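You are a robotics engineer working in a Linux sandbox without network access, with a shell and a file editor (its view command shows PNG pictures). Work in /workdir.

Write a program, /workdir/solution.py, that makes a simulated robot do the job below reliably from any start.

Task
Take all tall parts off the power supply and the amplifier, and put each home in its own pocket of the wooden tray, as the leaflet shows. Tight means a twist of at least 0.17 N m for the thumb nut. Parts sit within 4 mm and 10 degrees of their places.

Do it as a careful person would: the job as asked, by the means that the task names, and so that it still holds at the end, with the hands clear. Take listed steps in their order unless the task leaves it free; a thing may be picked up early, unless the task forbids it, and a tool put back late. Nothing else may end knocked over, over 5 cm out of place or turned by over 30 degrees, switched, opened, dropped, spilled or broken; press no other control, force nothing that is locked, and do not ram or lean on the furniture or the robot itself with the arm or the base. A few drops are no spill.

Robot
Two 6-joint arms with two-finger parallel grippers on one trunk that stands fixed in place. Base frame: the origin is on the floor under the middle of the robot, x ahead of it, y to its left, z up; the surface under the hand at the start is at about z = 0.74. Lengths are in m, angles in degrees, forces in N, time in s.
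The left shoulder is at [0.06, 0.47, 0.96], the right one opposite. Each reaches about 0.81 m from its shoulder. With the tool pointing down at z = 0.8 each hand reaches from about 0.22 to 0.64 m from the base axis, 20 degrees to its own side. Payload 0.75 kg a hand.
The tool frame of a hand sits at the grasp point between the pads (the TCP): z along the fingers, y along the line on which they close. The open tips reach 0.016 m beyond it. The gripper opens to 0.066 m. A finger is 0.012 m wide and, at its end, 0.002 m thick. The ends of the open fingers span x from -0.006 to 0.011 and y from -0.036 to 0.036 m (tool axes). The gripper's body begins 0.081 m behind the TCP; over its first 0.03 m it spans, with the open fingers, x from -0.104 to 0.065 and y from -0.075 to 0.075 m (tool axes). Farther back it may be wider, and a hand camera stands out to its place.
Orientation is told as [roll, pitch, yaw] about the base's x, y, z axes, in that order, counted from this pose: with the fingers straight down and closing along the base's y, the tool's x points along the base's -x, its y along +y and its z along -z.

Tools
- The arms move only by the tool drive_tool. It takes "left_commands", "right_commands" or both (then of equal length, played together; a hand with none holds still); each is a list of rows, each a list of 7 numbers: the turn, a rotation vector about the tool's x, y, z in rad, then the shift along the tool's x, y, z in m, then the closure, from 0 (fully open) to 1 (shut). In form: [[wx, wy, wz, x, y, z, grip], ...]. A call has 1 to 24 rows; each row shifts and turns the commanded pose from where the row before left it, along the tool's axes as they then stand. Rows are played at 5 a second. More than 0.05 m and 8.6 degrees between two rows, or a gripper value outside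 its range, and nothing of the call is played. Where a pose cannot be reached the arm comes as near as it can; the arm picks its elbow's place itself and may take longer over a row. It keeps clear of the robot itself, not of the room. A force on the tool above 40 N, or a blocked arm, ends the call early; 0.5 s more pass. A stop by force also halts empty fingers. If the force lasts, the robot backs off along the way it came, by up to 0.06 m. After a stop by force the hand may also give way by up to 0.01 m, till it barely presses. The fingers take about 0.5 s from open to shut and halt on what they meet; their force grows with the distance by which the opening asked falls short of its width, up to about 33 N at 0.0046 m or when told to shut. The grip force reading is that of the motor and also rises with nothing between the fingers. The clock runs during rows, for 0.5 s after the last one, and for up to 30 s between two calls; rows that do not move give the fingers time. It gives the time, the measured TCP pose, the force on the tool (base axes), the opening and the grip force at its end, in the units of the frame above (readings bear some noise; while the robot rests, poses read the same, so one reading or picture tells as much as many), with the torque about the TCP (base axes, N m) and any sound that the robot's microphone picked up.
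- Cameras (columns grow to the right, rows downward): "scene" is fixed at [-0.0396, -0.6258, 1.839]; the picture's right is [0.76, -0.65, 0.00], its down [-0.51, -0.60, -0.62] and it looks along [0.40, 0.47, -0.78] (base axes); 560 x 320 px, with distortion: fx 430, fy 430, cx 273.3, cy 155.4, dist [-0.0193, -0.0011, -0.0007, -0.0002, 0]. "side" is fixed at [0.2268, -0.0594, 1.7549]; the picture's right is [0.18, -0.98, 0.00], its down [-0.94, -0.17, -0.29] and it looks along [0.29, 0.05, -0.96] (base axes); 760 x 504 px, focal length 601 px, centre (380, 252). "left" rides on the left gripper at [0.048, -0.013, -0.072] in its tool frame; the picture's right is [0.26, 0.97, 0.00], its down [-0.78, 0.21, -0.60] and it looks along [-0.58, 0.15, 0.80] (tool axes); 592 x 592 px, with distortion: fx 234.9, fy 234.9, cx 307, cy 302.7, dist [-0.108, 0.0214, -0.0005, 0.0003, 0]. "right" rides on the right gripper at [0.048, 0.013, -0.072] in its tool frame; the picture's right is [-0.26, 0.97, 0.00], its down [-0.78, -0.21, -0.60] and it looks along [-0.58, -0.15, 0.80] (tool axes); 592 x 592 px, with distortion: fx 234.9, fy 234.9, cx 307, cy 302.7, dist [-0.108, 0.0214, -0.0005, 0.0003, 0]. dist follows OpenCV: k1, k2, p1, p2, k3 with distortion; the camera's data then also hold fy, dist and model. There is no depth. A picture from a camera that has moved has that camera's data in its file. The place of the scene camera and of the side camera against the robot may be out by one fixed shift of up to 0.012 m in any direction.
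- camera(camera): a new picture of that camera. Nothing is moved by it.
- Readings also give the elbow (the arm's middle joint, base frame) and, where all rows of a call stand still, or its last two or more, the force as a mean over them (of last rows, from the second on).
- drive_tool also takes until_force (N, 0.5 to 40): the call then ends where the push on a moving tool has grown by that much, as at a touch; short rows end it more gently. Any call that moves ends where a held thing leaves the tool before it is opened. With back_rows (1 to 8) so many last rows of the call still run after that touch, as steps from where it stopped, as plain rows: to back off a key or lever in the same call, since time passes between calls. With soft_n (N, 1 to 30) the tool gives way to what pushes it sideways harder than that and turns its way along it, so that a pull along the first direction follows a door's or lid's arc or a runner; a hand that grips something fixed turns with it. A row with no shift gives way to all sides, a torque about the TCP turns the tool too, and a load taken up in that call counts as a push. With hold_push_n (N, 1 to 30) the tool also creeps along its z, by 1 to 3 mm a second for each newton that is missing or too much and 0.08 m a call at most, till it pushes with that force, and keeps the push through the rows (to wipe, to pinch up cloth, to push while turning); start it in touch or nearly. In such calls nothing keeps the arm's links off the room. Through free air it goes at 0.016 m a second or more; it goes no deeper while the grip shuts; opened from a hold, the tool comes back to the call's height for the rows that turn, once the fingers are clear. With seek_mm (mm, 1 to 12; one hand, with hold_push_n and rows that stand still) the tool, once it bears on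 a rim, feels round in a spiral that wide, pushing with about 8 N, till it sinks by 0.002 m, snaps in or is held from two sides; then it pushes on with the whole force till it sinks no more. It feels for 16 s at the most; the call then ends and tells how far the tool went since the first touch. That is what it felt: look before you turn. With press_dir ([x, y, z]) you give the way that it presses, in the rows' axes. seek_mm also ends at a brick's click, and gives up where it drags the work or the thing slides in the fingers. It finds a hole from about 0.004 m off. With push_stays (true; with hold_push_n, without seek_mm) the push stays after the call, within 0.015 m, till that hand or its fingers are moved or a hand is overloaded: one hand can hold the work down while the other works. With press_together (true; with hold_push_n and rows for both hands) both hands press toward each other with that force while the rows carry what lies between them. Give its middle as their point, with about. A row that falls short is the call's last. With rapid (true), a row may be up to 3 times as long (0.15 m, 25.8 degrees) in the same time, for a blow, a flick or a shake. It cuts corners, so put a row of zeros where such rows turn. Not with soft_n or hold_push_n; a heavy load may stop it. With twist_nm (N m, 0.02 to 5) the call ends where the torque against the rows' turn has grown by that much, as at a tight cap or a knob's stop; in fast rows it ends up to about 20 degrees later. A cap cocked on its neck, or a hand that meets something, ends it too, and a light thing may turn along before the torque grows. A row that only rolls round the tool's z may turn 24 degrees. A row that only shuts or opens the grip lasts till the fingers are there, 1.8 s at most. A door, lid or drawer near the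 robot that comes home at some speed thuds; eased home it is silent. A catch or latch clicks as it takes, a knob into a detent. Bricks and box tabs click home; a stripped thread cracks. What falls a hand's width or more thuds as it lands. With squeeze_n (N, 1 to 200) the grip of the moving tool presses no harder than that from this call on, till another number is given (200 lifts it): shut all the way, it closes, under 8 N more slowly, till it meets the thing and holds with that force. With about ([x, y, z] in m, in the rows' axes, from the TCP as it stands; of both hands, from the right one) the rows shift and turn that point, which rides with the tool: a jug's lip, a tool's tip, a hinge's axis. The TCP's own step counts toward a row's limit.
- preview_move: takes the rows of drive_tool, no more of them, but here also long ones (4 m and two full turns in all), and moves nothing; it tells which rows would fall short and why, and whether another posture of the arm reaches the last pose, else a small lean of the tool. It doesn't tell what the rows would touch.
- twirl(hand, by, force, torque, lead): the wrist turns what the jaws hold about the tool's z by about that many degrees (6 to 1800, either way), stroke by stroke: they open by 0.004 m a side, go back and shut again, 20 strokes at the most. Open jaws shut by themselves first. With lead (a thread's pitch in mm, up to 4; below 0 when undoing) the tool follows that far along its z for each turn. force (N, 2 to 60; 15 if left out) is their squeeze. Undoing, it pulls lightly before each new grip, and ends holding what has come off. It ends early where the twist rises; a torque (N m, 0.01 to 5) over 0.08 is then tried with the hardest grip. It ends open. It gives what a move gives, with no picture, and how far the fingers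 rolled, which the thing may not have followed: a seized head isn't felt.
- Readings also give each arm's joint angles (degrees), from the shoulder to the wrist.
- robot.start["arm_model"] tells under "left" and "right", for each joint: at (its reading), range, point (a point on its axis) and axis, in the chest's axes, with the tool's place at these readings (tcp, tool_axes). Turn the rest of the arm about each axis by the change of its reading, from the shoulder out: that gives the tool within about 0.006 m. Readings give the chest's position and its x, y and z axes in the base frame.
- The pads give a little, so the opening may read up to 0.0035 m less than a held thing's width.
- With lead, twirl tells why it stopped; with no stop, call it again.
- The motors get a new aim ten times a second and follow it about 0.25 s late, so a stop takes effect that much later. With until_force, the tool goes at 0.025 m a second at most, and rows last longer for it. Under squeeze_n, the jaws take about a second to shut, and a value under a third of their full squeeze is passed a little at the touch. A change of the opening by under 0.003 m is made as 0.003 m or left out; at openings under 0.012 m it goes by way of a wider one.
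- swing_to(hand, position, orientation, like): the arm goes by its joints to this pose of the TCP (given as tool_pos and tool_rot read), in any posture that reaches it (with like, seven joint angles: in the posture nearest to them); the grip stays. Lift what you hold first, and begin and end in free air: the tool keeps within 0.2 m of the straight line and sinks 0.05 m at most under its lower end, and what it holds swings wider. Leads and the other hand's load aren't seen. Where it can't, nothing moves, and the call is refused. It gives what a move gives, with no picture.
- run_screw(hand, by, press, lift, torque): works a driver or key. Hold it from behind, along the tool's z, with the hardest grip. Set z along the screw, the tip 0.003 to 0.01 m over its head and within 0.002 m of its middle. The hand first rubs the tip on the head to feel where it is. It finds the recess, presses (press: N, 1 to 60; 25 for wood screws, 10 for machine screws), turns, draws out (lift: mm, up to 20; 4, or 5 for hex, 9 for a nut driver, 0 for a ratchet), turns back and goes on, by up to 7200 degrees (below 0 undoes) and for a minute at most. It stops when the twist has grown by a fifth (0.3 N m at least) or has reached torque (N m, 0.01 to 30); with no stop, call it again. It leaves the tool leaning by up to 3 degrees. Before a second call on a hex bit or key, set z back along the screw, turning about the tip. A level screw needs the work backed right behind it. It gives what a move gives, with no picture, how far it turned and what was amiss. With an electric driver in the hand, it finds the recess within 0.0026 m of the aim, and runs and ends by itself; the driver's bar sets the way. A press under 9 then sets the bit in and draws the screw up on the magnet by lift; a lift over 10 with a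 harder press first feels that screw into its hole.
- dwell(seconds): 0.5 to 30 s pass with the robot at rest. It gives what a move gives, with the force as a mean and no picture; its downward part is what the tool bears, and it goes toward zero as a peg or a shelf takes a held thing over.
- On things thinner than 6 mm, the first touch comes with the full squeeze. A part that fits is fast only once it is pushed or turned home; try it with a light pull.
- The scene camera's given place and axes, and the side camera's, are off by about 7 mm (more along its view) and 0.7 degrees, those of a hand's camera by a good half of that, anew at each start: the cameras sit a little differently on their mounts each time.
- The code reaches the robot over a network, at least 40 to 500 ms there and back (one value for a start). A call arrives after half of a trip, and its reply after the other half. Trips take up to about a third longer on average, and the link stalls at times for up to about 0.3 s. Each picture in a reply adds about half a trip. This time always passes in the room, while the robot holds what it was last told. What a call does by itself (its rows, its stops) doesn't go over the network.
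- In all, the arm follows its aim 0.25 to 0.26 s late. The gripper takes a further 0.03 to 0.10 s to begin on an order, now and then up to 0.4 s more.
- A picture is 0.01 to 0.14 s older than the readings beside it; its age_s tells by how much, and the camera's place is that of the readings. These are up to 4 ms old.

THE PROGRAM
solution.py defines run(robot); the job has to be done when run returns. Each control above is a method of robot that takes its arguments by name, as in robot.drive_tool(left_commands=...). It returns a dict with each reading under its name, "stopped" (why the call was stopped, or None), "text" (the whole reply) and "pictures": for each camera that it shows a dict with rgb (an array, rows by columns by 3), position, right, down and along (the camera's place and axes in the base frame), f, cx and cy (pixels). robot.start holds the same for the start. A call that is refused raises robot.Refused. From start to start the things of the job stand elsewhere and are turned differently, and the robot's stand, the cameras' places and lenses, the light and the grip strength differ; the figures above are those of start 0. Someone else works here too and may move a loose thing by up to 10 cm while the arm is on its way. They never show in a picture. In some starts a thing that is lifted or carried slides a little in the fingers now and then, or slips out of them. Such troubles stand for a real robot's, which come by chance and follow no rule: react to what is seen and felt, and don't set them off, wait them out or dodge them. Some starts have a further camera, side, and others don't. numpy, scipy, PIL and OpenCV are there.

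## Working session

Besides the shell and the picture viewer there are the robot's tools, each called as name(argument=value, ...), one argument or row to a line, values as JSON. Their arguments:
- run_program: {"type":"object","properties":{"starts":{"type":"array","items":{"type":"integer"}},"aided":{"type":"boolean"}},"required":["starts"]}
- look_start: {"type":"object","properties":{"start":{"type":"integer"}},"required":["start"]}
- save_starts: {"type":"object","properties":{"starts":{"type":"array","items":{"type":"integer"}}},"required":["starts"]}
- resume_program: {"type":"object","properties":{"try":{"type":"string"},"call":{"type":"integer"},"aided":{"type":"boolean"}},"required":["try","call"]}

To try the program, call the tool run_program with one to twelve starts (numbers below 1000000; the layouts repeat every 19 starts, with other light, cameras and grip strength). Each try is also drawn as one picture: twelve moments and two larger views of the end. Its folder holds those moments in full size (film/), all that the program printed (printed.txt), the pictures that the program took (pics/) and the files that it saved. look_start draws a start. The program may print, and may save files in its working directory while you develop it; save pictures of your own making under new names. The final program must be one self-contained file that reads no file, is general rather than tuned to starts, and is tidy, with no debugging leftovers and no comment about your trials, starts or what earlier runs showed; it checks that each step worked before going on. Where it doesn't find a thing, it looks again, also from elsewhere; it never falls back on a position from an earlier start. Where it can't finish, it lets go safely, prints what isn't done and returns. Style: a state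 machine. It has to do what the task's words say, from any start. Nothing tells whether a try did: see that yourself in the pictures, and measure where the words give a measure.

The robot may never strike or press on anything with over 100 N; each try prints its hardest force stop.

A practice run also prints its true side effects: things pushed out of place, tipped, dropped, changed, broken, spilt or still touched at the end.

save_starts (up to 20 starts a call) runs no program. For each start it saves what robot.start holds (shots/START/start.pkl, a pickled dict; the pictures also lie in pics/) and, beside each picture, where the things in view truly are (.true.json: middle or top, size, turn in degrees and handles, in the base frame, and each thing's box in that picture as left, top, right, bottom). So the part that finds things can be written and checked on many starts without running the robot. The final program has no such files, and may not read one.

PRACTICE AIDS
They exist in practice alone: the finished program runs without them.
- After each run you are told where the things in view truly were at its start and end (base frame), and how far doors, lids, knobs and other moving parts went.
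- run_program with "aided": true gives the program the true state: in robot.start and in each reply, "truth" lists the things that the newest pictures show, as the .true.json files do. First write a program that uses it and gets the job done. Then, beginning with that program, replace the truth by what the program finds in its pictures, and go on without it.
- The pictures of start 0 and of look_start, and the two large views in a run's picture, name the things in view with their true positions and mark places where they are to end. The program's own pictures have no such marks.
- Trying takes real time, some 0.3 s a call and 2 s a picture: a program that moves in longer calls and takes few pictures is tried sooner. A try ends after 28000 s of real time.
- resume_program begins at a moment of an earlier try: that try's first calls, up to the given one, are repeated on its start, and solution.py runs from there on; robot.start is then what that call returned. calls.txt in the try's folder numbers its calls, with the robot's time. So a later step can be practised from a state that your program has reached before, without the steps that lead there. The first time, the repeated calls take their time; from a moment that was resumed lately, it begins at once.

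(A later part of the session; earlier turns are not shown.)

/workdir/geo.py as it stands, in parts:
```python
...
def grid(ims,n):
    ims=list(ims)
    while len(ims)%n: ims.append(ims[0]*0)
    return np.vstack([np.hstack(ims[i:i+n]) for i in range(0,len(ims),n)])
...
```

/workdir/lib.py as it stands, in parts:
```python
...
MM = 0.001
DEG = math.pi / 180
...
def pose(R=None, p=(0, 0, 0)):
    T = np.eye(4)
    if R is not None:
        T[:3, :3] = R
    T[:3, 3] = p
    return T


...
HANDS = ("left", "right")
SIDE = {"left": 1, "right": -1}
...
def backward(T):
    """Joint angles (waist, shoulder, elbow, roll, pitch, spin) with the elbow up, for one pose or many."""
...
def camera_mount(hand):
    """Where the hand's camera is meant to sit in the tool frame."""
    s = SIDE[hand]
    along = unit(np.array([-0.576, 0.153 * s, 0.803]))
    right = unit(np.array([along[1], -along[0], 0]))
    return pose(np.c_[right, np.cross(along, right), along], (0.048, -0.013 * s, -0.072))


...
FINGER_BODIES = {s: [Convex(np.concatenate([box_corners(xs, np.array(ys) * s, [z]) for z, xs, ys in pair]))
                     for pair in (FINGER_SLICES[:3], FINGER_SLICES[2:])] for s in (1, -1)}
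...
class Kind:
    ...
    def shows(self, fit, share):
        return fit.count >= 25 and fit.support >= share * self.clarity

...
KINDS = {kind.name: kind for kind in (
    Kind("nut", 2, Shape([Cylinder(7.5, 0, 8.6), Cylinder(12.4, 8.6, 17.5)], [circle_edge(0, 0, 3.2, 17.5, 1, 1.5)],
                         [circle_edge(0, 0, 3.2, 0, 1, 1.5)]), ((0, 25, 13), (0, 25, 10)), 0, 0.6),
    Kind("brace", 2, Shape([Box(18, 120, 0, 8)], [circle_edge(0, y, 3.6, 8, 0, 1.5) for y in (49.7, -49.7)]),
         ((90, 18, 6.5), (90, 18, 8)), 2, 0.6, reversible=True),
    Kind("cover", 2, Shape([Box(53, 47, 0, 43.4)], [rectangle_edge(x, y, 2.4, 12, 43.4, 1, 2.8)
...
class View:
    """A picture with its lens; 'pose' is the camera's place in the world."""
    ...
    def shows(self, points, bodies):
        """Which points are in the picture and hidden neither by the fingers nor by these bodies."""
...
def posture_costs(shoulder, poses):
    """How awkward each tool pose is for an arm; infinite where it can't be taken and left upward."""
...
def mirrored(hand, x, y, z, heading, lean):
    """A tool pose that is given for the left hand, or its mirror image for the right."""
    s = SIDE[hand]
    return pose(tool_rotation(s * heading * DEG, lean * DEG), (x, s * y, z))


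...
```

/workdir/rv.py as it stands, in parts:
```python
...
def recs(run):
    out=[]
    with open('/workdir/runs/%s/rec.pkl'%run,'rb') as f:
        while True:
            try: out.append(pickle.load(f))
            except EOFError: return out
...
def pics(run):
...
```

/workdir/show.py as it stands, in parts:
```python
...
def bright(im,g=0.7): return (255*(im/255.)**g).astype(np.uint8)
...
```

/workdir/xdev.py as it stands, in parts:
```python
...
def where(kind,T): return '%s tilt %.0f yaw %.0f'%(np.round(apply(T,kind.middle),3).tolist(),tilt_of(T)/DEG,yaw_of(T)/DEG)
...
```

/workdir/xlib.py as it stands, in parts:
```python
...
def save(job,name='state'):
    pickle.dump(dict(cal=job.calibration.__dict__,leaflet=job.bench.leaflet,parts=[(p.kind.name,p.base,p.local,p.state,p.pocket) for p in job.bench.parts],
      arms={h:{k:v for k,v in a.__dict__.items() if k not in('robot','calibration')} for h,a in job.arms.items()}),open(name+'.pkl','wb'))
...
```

View /workdir/v/rv.png

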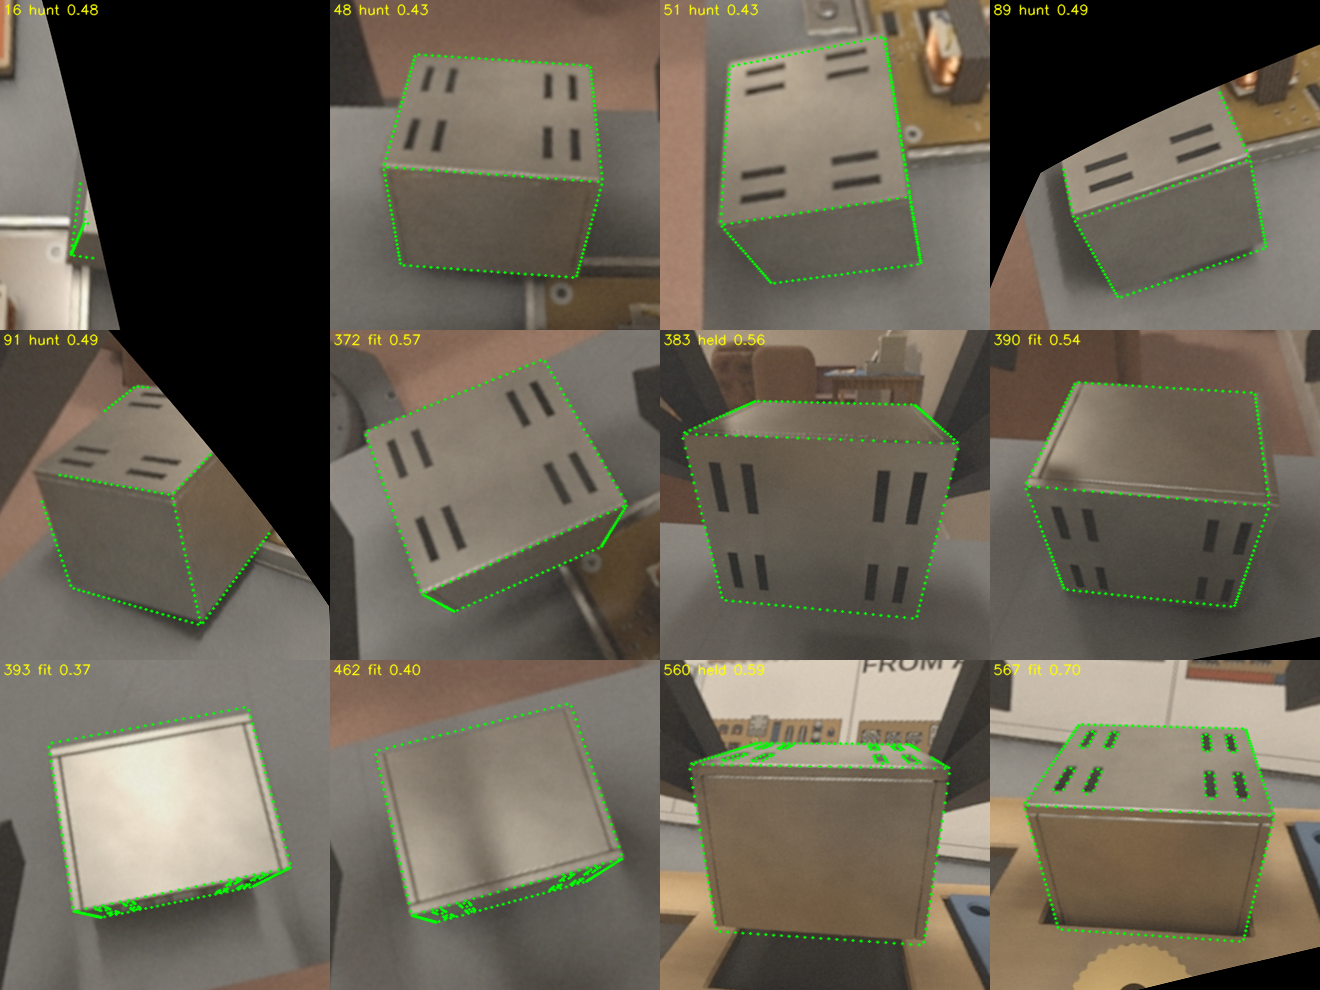

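```bash
cd /workdir && cat t_find.py t_nov.py show.py; ls cases | wc -l; du -sh cases
```

```text
from rv import *
import time,os
TRUE={'transformer':'main transformer','choke':'little choke','wide coil':'wide ring coil','narrow coil':'narrow ring coil','long block':'long cooling block','short block':'short cooling block','cover':'shield cover','brace':'steel brace'}
def collect(runs):
    """one case per search: the first hunt; and the later hunts (mostly without the part in reach)"""
    out=[]
    for run in runs:
        P=pics(run); last=None
        for w,k in recs(run):
            if w!='hunt' or k['reach']>.2: continue
            k['run']=run; k['pics']=[P[v['call']] for v in k['views']]
            known=[]; B=bench(k)
            kind=KINDS[k['kind']]
            known=[apply(B.pose_of(p),kind.middle) for i,p in enumerate(B.parts) if p.kind is kind and i!=k['index'] and p.state!='lost']
            th=[t for t in k['truth'] if t['name']==TRUE.get(k['kind'],k['kind']) and all(np.linalg.norm(c-t['centre'])>.008 for c in known)]
            k['true']=th[0] if th else None; del k['truth']
            out.append(k)
    return out
def bench(k):
    cal=Calibration({h:np.array([0.06,0.47*SIDE[h],0.96]) for h in HANDS}); cal.x=k['bench']['x']
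    B=Bench(cal); B.leaflet=k['bench']['leaflet']; B.parts=[Part(KINDS[n],Place(b,l),*r) for n,b,l,*r in k['bench']['parts']]; return B
class W(Workplace):
    def __init__(s,k): s.bench=bench(k); s.calibration=s.bench.calibration
    def sights(s,views,but=None):
        bodies=s.bench.bodies(but)+[(TrayTop,s.calibration.landmark('tray'),.3*MM)]
        return [(v,bodies) for v in views]
def views_of(k):
    out=[]
    for pic,vi in zip(k['pics'],k['views']):
        v=View(pic); v.pose=vi['pose']; v.tool=vi['tool']; v.gap=vi['gap']; v.hand=vi['hand']; v.call=vi['call']
        v.fingers=[(body, v.tool @ pose(None, (0, s * v.gap / 2, 0)), 1.5 * MM) for s in (1, -1) for body in FINGER_BODIES[s]]; out.append(v)
    return out
def cases():
    return [pickle.load(open('cases/'+f,'rb')) for f in sorted(os.listdir('cases'))]
def case(name): return pickle.load(open('cases/%s.pkl'%name,'rb'))
if __name__=='__main__':
    os.makedirs('cases',exist_ok=True); n=m=0
    for run in sys.argv[1:]:
      for k in collect([run]):
        near=k['true'] and np.linalg.norm((k['true']['centre']-k['middle'])[:2])<.12
        if near or (k['kind']=='nut' and k['views'][0]['call']<450) or k['views'][0]['call']%3==0:
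            pickle.dump(k,open('cases/%s_%04d.pkl'%(run.split('t')[-1],k['views'][0]['call']),'wb')); n+=1; m+=bool(near)
    print(n,m)
from t_find import *
def rays(view):
    cells=np.stack(np.meshgrid(*(np.arange(n,dtype=np.float32) for n in view.size)),-1)
    plain=cv2.undistortPoints(((cells-view.centre)/view.focal).reshape(-1,1,2),np.eye(3),view.dist).reshape(*cells.shape)
    return np.dstack([plain,np.ones(cells.shape[:2])])
def surface(view,bare):
    r=rays(view)@view.pose[:3,:3].T; eye=view.pose[:3,3]; pts=np.zeros_like(r); on=np.zeros(r.shape[:2],bool)
    for z in (TABLE_Z,BOARD_Z,TRAY_Z):
        X=eye+r*((z-eye[2])/np.minimum(r[...,2:],-1e-3)); hit=bare.under(X,1)>z-1.5*MM
        pts[hit]=X[hit]; on|=hit
    return pts,on
def grads(im,blur=1.2):
    soft=cv2.GaussianBlur(np.log(im+DARK),(0,0),blur)
    return np.dstack([cv2.Sobel(soft,-1,1,0),cv2.Sobel(soft,-1,0,1)])/8
def novelty(sights,bare):
    blinds=[v.covered(b) for v,b in sights]; out=[]
    pool=lambda x: cv2.GaussianBlur(x.sum(2),(0,0),1.5)
    for (v,_),blind in zip(sights,blinds):
        X,on=surface(v,bare); g=grads(v.image); e=pool(g*g); tot=np.zeros(on.shape,np.float32); cnt=tot.copy()
        for (o,_),ob in zip(sights,blinds):
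            if o is v: continue
            px=o.project(X).astype(np.float32); c=np.clip(px,0,o.size-1).astype(int)
            ok=on&o.inside(px)&~ob[c[...,1],c[...,0]]&((X-o.pose[:3,3])@o.pose[:3,2]>.02)
            h=grads(o.sample(px)); ncc=pool(g*h)/np.sqrt(e*(pool(h*h)+.1*e)+1e-12)
            tot+=ok*np.clip((cv2.dilate(ncc,np.ones((3,3)))-.25)/.4,0,1); cnt+=ok
        fresh=np.where(cnt>0,1-tot/np.maximum(cnt,1),.5)*on*~blind
        mag=np.sqrt((g*g).sum(2)/3); out.append((fresh,mag/(mag+.03)*(mag>.008)))
    return out
if __name__=='__main__':
    ims=[]
    for n in sys.argv[1:]:
        k=case(n); w=W(k); vs=views_of(k); t=time.time(); N=novelty(w.sights(vs,w.bench.parts[k['index']]),Relief(w.bench,bare=True)); print(n,k['kind'],time.time()-t)
        for v,(f,m) in zip(vs,N):
            im=(bright(v.rgb)*.55).astype(np.float32); im[...,1]+=255*f*m*1.3; ims.append(np.clip(im,0,255).astype(np.uint8)[:400])
    geo.save('rv',geo.grid(ims,3))
from lib import *
import pickle, geo
def virt(v,T,centre,ext=0.04,n=360):
    """upright pinhole look at centre (in frame T); returns image and projector (world pts)"""
    c=apply(T,np.array(centre,float)); e=v.pose[:3,3]; z=unit(c-e); x=unit(np.cross(z,UP)) if abs(z[2])<.995 else T[:3,0]; x=unit(x-z*(x@z)); y=np.cross(z,x)
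    d=np.linalg.norm(c-e); f=n/2/(ext/d); R=np.c_[x,y,z]
    a,b=np.meshgrid(np.arange(n)-n/2,np.arange(n)-n/2); P=np.stack([a/f,b/f,np.ones_like(a)],-1)@R.T*d+e
    px=v.project(P).astype(np.float32); im=cv2.remap(v.rgb,px[...,0],px[...,1],cv2.INTER_CUBIC)
    def pr(X): k=(X-e)@R; return k[...,:2]/k[...,2:]*f+n/2
    return im,pr
def dots(im,px,col,r=1.0):
    for p in px:
        if np.abs(p).max()<3000: cv2.circle(im,(int(p[0]*16),int(p[1]*16)),int(r*16),col,-1,cv2.LINE_AA,4)
def bright(im,g=0.7): return (255*(im/255.)**g).astype(np.uint8)
_V=None
def views():
    global _V
    if _V is None: _V=pickle.load(open('/workdir/views.pkl','rb'))
    return _V
def seen_from(board,local,centre,k=6,need_own=True):
    """views in which a place on a board is well seen: [(view,T)]"""
    out=[]
    for d in views():
        if board in('supply','amplifier') and (BOARD_OF[d['hand']]!=board or (need_own and not d['own'])): continue
        v=View(d['pic']); v.pose=d['pose']; T=(d['marks'][board] if isinstance(board,str) else board(d))@local
        v.fingers=[(b,d['tool']@pose(None,(0,s*FULL_GAP/2,0)),2*MM) for s in (1,-1) for b in FINGER_BODIES[s]]
        pts=apply(T,box_corners((-12,12),(-12,12),(-12,12))+centre)
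        if not v.inside(v.project(pts)).all() or (apply(inv(v.pose),pts)[:,2]<.02).any(): continue
        if any(b.hides(apply(inv(p),v.pose[:3,3]),apply(inv(p),pts),m).any() for b,p,m in v.fingers): continue
        out.append((np.linalg.norm(apply(T,np.array(centre))-v.pose[:3,3]),v,T))
    out.sort(key=lambda x:x[0]); return [(v,T) for _,v,T in out[:k]]
def panel(board,local,shape,centre,ext,k=5,n=340):
    ims=[]
    for v,T in seen_from(board,local,centre,k):
        im,pr=virt(v,T,centre,ext,n); im=bright(im)
        if shape is not None: dots(im,pr(apply(T,v.visible(shape,T,[]).at)),(0,255,0))
        ims.append(im)
    while len(ims)<k: ims.append(np.zeros((n,n,3),np.uint8))
    return np.hstack(ims)
def at(x,y,z=0): return pose(None,np.array([x,y,z])*MM)
67
203M	cases
```

```bash
cd /workdir && python3 t_find.py 016_start40 016_start42 016_start43 016_start44 016_start48; ls cases | tr '\n' ' '; python3 t_nov.py 21_0415 21_1189 44_0355
```

```text
31 0
21_0141.pkl 21_0156.pkl 21_0168.pkl 21_0183.pkl 21_0197.pkl 21_0213.pkl 21_0227.pkl 21_0249.pkl 21_0261.pkl 21_0273.pkl 21_0287.pkl 21_0301.pkl 21_0314.pkl 21_0415.pkl 21_0491.pkl 21_0520.pkl 21_0534.pkl 21_0546.pkl 21_0582.pkl 21_0643.pkl 21_0690.pkl 21_0741.pkl 21_0788.pkl 21_0881.pkl 21_0952.pkl 21_1059.pkl 21_1129.pkl 21_1189.pkl 21_1235.pkl 21_1283.pkl 21_1313.pkl 21_1361.pkl 21_1503.pkl 21_1515.pkl 21_1668.pkl 21_1848.pkl 21_1968.pkl 21_2004.pkl 21_2046.pkl 21_2112.pkl 21_2127.pkl 28_0046.pkl 28_0147.pkl 28_0272.pkl 28_0342.pkl 28_0393.pkl 28_0405.pkl 28_0417.pkl 28_0459.pkl 28_0522.pkl 28_0693.pkl 28_0765.pkl 28_0836.pkl 28_0902.pkl 28_0977.pkl 28_1047.pkl 28_1096.pkl 28_1130.pkl 28_1194.pkl 28_1265.pkl 28_1336.pkl 28_1460.pkl 28_1500.pkl 28_1528.pkl 28_1608.pkl 28_1650.pkl 28_1766.pkl 40_0090.pkl 40_0096.pkl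 42_0060.pkl 42_0429.pkl 42_0450.pkl 42_0516.pkl 42_0537.pkl 42_0648.pkl 44_0060.pkl 44_0066.pkl 44_0102.pkl 44_0355.pkl 44_0369.pkl 44_0382.pkl 44_0396.pkl 44_0410.pkl 44_0424.pkl 44_0438.pkl 44_0459.pkl 44_0501.pkl 48_0060.pkl 48_0087.pkl 48_0102.pkl 48_0117.pkl 48_0242.pkl 48_0373.pkl 48_0387.pkl 48_0400.pkl 48_0414.pkl 48_0428.pkl 48_0507.pkl 21_0415 nut 0.9912815093994141
21_1189 slim capacitor 0.9857361316680908
44_0355 nut 0.9272785186767578
```

View /workdir/v/rv.png

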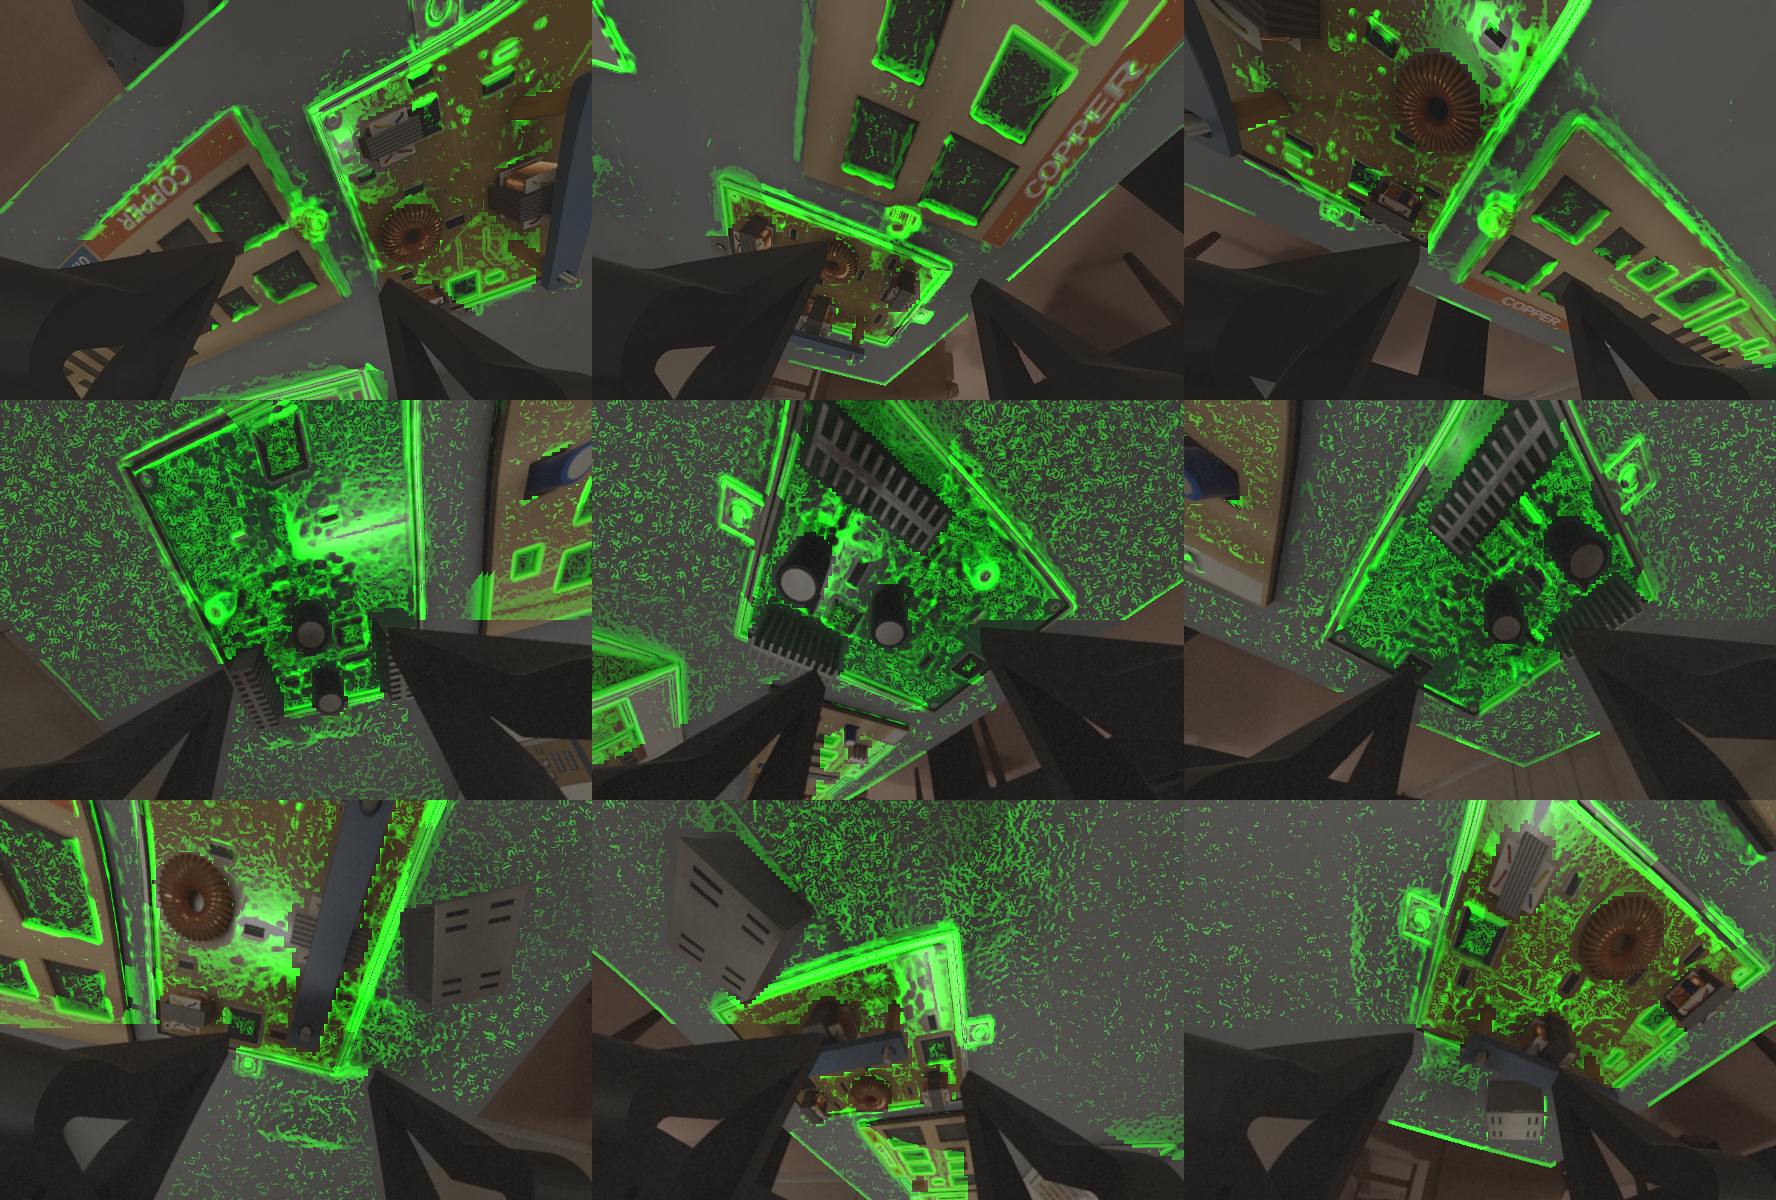

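```bash
cd /workdir
cat > t_sup.py <<'EOF'
import sys,glob,collections
from rv import *
S=collections.defaultdict(list)
for run in sys.argv[1:]:
    for w,k in recs(run):
        if w=='held': S[k['kind'],'held'].append(k['support'])
        elif w=='fit' and k['state'] in('reach','release','inspect') and not k['free']: S[k['kind'],k['state']].append(k['support'])
for n,kind in KINDS.items():
    print('%-15s %.2f'%(n,kind.clarity),' | '.join('%s %s'%(s[:4],' '.join('%.2f'%x for x in np.percentile(S[n,s],[0,10,50,90]))) for s in('reach','held','release','inspect') if S[n,s]))
EOF
python3 t_sup.py 016_start40 016_start42 016_start43 016_start46
python3 - <<'EOF'
from lib import *
for hand in HANDS:
  for P in [(0.45,0.33,1.05,0,5),(0.46,0.33,1.06,-10,8),(0.44,0.34,1.07,-15,10)]:
    T=mirrored(hand,*P); sh=np.array([.06,.47*SIDE[hand],.96]); q=backward(pose(None,-sh)@T)
    v=View(dict(rgb=np.zeros((592,592,3),np.uint8),f=234.9,cx=307,cy=302.7,dist=[-.108,.0214,0,0,0],right=[1,0,0],down=[0,1,0],along=[0,0,1],position=[0,0,0]))
    v.pose=T@camera_mount(hand); v.fingers=[(b,T@pose(None,(0,s*.033,0)),1.5*MM) for s in(1,-1) for b in FINGER_BODIES[s]]
    if hand=='left':
      print(P,np.round(q/DEG),posture_costs(sh,T[None]))
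      for x in np.arange(.3,.86,.05): print('%.2f'%x,''.join('#' if s else '.' for s in v.shows(np.array([(x,y,.75) for y in np.arange(-.4,.76,.025)]),[])))
print('     '+''.join('|' if abs(y/.2-round(y/.2))<.01 else ' ' for y in np.arange(-.4,.76,.025)))
EOF
```

```text
nut             0.60 reac 0.55 0.56 0.65 0.70 | held 0.50 0.53 0.56 0.63 | rele 0.54 0.55 0.66 0.70 | insp 0.52 0.53 0.59 0.63
brace           0.60 reac 0.42 0.43 0.56 0.62 | held 0.57 0.57 0.60 0.68 | rele 0.50 0.51 0.54 0.64 | insp 0.56 0.57 0.59 0.61
cover           0.70 reac 0.37 0.39 0.55 0.74 | held 0.56 0.57 0.65 0.82 | rele 0.44 0.53 0.70 0.82 | insp 0.54 0.56 0.60 0.61
narrow coil     0.45 reac 0.41 0.44 0.46 0.50 | held 0.42 0.42 0.49 0.60 | rele 0.42 0.44 0.51 0.57 | insp 0.42 0.44 0.51 0.53
wide coil       0.45 reac 0.37 0.38 0.39 0.46 | held 0.37 0.40 0.45 0.49 | rele 0.41 0.42 0.45 0.49 | insp 0.45 0.45 0.48 0.49
choke           0.60 reac 0.53 0.57 0.60 0.67 | held 0.53 0.54 0.63 0.70 | rele 0.55 0.60 0.64 0.67 | insp 0.52 0.52 0.55 0.58
transformer     0.60 reac 0.55 0.56 0.64 0.68 | held 0.53 0.56 0.62 0.64 | rele 0.55 0.57 0.62 0.64 | insp 0.51 0.52 0.55 0.57
short block     0.60 reac 0.58 0.61 0.70 0.72 | held 0.59 0.59 0.62 0.64 | rele 0.67 0.68 0.69 0.70 | insp 0.53 0.53 0.55 0.61
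slim capacitor  0.60 reac 0.48 0.53 0.61 0.68 | held 0.54 0.58 0.63 0.74 | rele 0.61 0.62 0.68 0.72 | insp 0.48 0.50 0.57 0.62
long block      0.60 reac 0.64 0.64 0.72 0.76 | held 0.58 0.59 0.63 0.71 | rele 0.65 0.69 0.76 0.79 | insp 0.50 0.51 0.60 0.68
fat capacitor   0.60 reac 0.15 0.51 0.56 0.66 | held 0.65 0.67 0.70 0.74 | rele 0.60 0.64 0.72 0.79 | insp 0.54 0.56 0.59 0.66
(0.45, 0.33, 1.05, 0, 5) [-21.   7.  83.   2.  85. -21.] [0.03123754]
0.30 .............................##############....
0.35 .....................#########################.
0.40 ................###############################
0.45 ..............#################################
0.50 .............##################################
0.55 ............###################################
0.60 ..........###############.###########.#########
0.65 .........#########........###########..........
0.70 ........###..............#############.........
0.75 .........................##############........
0.80 ........................#################......
0.85 .......................###################.....
(0.46, 0.33, 1.06, -10, 8) [-20.   7.  81.   1.  84. -10.] [0.06418506]
0.30 ...............................................
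0.35 ..................########################.....
0.40 ..............###############################..
0.45 ............###################################
0.50 ..........#####################################
0.55 ........#######################################
0.60 ......#########################################
0.65 .....######.............#######################
0.70 ........................############....#######
0.75 .......................#############.........##
0.80 .....................################..........
0.85 ....................##################.........
(0.44, 0.34, 1.07, -15, 10) [-19.   1.  87.   1.  82.  -4.] [0.09798245]
0.30 ...............................................
0.35 ...............###########################.....
0.40 ............################################...
0.45 ..........####################################.
0.50 .......########################################
0.55 .....##########################################
0.60 ...################.....#######################
0.65 ........................#######################
0.70 .......................#############..#########
0.75 .....................##############.......#####
0.80 ....................################.........##
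0.85 ...................##################..........
     |       |       |       |       |       |      
```

```bash
cd /workdir && cat > t.py <<'EOF'
from lib import *
v=View(dict(rgb=np.zeros((592,592,3),np.uint8),f=234.9,cx=307,cy=302.7,dist=[-.108,.0214,0,0,0],right=[1,0,0],down=[0,1,0],along=[0,0,1],position=[0,0,0]))
sh=np.array([.06,.47,.96])
def put(P):
    T=mirrored('left',*P); v.pose=T@camera_mount('left'); v.fingers=[(b,T@pose(None,(0,s*.033,0)),3*MM) for s in(1,-1) for b in FINGER_BODIES[s]]; return T
G=np.array([(x,y,.75) for x in np.arange(.31,.76,.03) for y in np.arange(-.06,.6,.03)]); Wt=np.where(G[:,0]>.64,.3,1)*np.where(G[:,1]>.5,.4,1)
res=[]
for P in itertools.product((.34,.38,.42,.46,.5),(.3,.34,.38),(1.05,1.1,1.15),range(-90,31,15),(-10,-5,0,5,10,15)):
    T=put(P); c=posture_costs(sh,T[None])[0]
    if c<1: res.append(((v.shows(G,[])*Wt).sum()/Wt.sum(),c,P))
for z in(1.05,1.1,1.15):
  for y in(.3,.34,.38):
    for r in sorted([r for r in res if r[2][2]==z and r[2][1]==y],reverse=True)[:2]: print(np.round(r[:2],2),r[2])
EOF
python3 t.py
```

```text
[0.88 0.05] (0.34, 0.3, 1.05, -75, -5)
[0.88 0.16] (0.42, 0.3, 1.05, -90, -10)
[0.9  0.04] (0.34, 0.34, 1.05, -75, 0)
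[0.89 0.07] (0.34, 0.34, 1.05, -75, 5)
[0.91 0.08] (0.34, 0.38, 1.05, -75, 5)
[0.9  0.09] (0.42, 0.38, 1.05, -90, 0)
[0.92 0.03] (0.34, 0.3, 1.1, -75, 0)
[0.92 0.18] (0.42, 0.3, 1.1, -90, -10)
[0.92 0.07] (0.34, 0.34, 1.1, -75, 5)
[0.92 0.04] (0.34, 0.34, 1.1, -75, 0)
[0.93 0.08] (0.34, 0.38, 1.1, -75, 5)
[0.92 0.09] (0.42, 0.38, 1.1, -90, 0)
[0.95 0.22] (0.34, 0.3, 1.15, -45, 15)
[0.95 0.22] (0.38, 0.3, 1.15, -15, 15)
[0.95 0.07] (0.34, 0.34, 1.15, -75, 5)
[0.94 0.11] (0.34, 0.34, 1.15, -75, 0)
[0.96 0.08] (0.34, 0.38, 1.15, -75, 5)
[0.95 0.12] (0.34, 0.38, 1.15, -75, 0)
```

```bash
cd /workdir && python3 rv.py 016_start48 16 18 20 22 4 45 raw; head -40 runs/016_start48/log.txt | cut -c1-120
```

```text
  survey 0 t 0
      mark tray 6 0.89 510 -3.7 -3.0 -0.9 -0.4 -4.5 2.0
      mark tray 8 0.88 399 -1.0 -0.9 1.6 0.0 0.1 -0.1
      mark tray 10 0.87 385 0.9 -0.2 0.4 0.1 -0.1 0.1
      mark tray 12 0.89 281 0.2 0.3 -1.0 0.1 -0.0 -0.0
      mark tray 14 0.88 317 -0.7 0.0 0.2 -0.0 0.0 -0.1
      mark supp 16 0.80 218 -1.9 -2.3 0.9 0.4 0.1 -0.7
      mark tray 18 0.91 83 -0.1 -0.0 -0.1 0.1 0.0 0.0
      mark supp 18 0.70 155 0.3 0.1 0.7 0.0 0.1 0.0
      mark tray 20 0.88 366 0.2 0.2 -0.3 0.1 -0.0 0.0
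      mark supp 20 0.75 194 0.3 0.2 0.1 0.0 -0.0 0.0
      mark supp 22 0.71 175 0.2 -0.4 0.0 -0.1 -0.0 -0.0
      mark tray 25 0.88 500 -2.3 6.6 6.8 -1.2 -0.9 -0.4
      mark tray 27 0.82 474 0.7 -0.9 -1.2 -0.1 0.3 -0.0
      mark tray 29 0.86 297 -0.5 -0.9 -0.0 -0.1 0.1 -0.1
      mark tray 31 0.85 310 -0.2 1.6 -0.5 0.2 0.0 0.0
      mark tray 33 0.84 227 1.4 -0.1 0.4 -0.0 -0.2 0.0
      mark ampl 35 0.71 234 1.2 -1.0 -1.3 -0.2 -0.1 -0.3
      mark ampl 37 0.78 150 0.3 -1.3 -0.5 -0.2 0.0 -0.0
      mark tray 39 0.85 397 0.1 -1.1 -0.3 -0.1 0.1 -0.1
      mark ampl 39 0.81 201 -1.0 -0.1 -0.2 -0.0 0.1 0.0
      mark ampl 41 0.78 201 0.2 -1.2 -0.4 -0.2 -0.1 0.0
      mark tray 44 0.89 510 0.2 -0.5 0.5 -0.1 -0.0 0.0
      mark supp 44 0.77 167 -1.0 0.2 1.3 0.1 0.2 0.0
    hunt cover [16, 18, 20, 22] 78s 0.29 554 [0.521, 0.08, 0.778] tilt 5 yaw 166
   tray [ 0.5111 -0.0119  0.752 ] 76.37
   supply [0.5189 0.3425 0.7466] -90.23
   amplifier [ 0.5157 -0.3478  0.7466] -90.27
   leaflet (array([ 0.692, -0.114,  0.74 ]), -2.1)
CHOOSE 44 t 102
  search 44 t 102
      mark supp 46 0.79 200 -0.0 -0.0 0.3 0.0 0.0 -0.0
      mark tray 48 0.85 122 -0.1 -0.6 0.3 -0.0 0.0 0.1
      mark supp 48 0.67 171 0.6 0.2 -0.1 0.0 -0.1 0.0
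      mark supp 51 0.68 185 -0.0 -0.2 0.2 -0.1 0.0 -0.0
    fit cover [46, 48, 51] 0.25 684 | -4.0 0.9 2.1 | -2.0 1.9 5.0
    hunt cover [46, 48, 51] 111s 0.55 175 [0.548, 0.211, 0.775] tilt 41 yaw 166
      mark tray 53 0.84 264 0.1 0.0 0.0 0.0 0.0 0.0
      mark supp 53 0.73 169 -0.6 0.1 0.7 -0.0 0.1 -0.1
      mark tray 55 0.83 510 -0.1 0.2 0.2 0.0 0.0 -0.1Traceback (most recent call last):
  File "/workdir/rv.py", line 47, in <module>
    if raw: geo.save('rv',geo.grid([bright(pics(sys.argv[1])[c]['rgb']) for c in a],min(len(a),3)))
                                           ~~~~~~~~~~~~~~~~~^^^
KeyError: 4
```

View /workdir/v/rv.png

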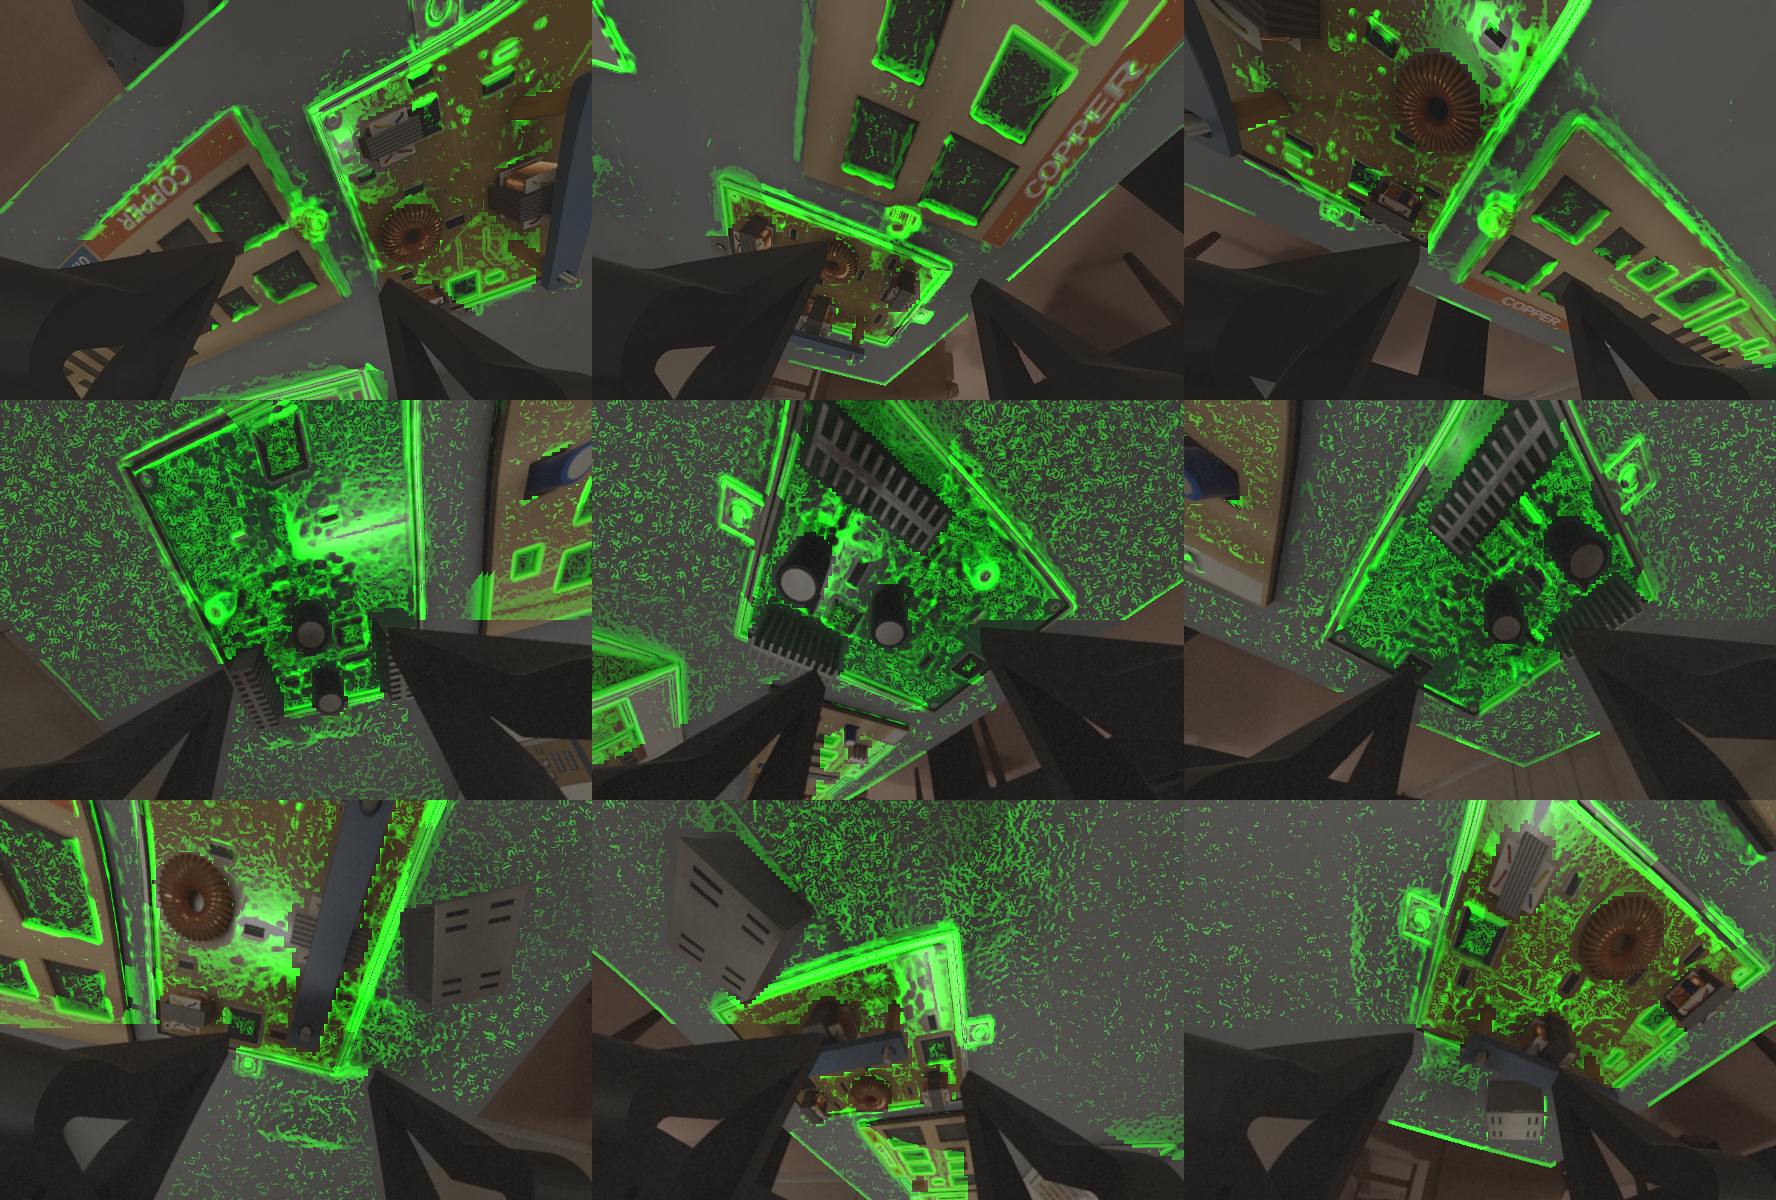

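```bash
cd /workdir && python3 - <<'EOF'
from rv import *
P=pics('016_start48')
geo.save('rv',geo.grid([cv2.resize(bright(P[c]['rgb']),None,fx=.66,fy=.66,interpolation=cv2.INTER_AREA) for c in (6,16,18,20,22,44)],3))
EOF
```

```text
(no output)
```

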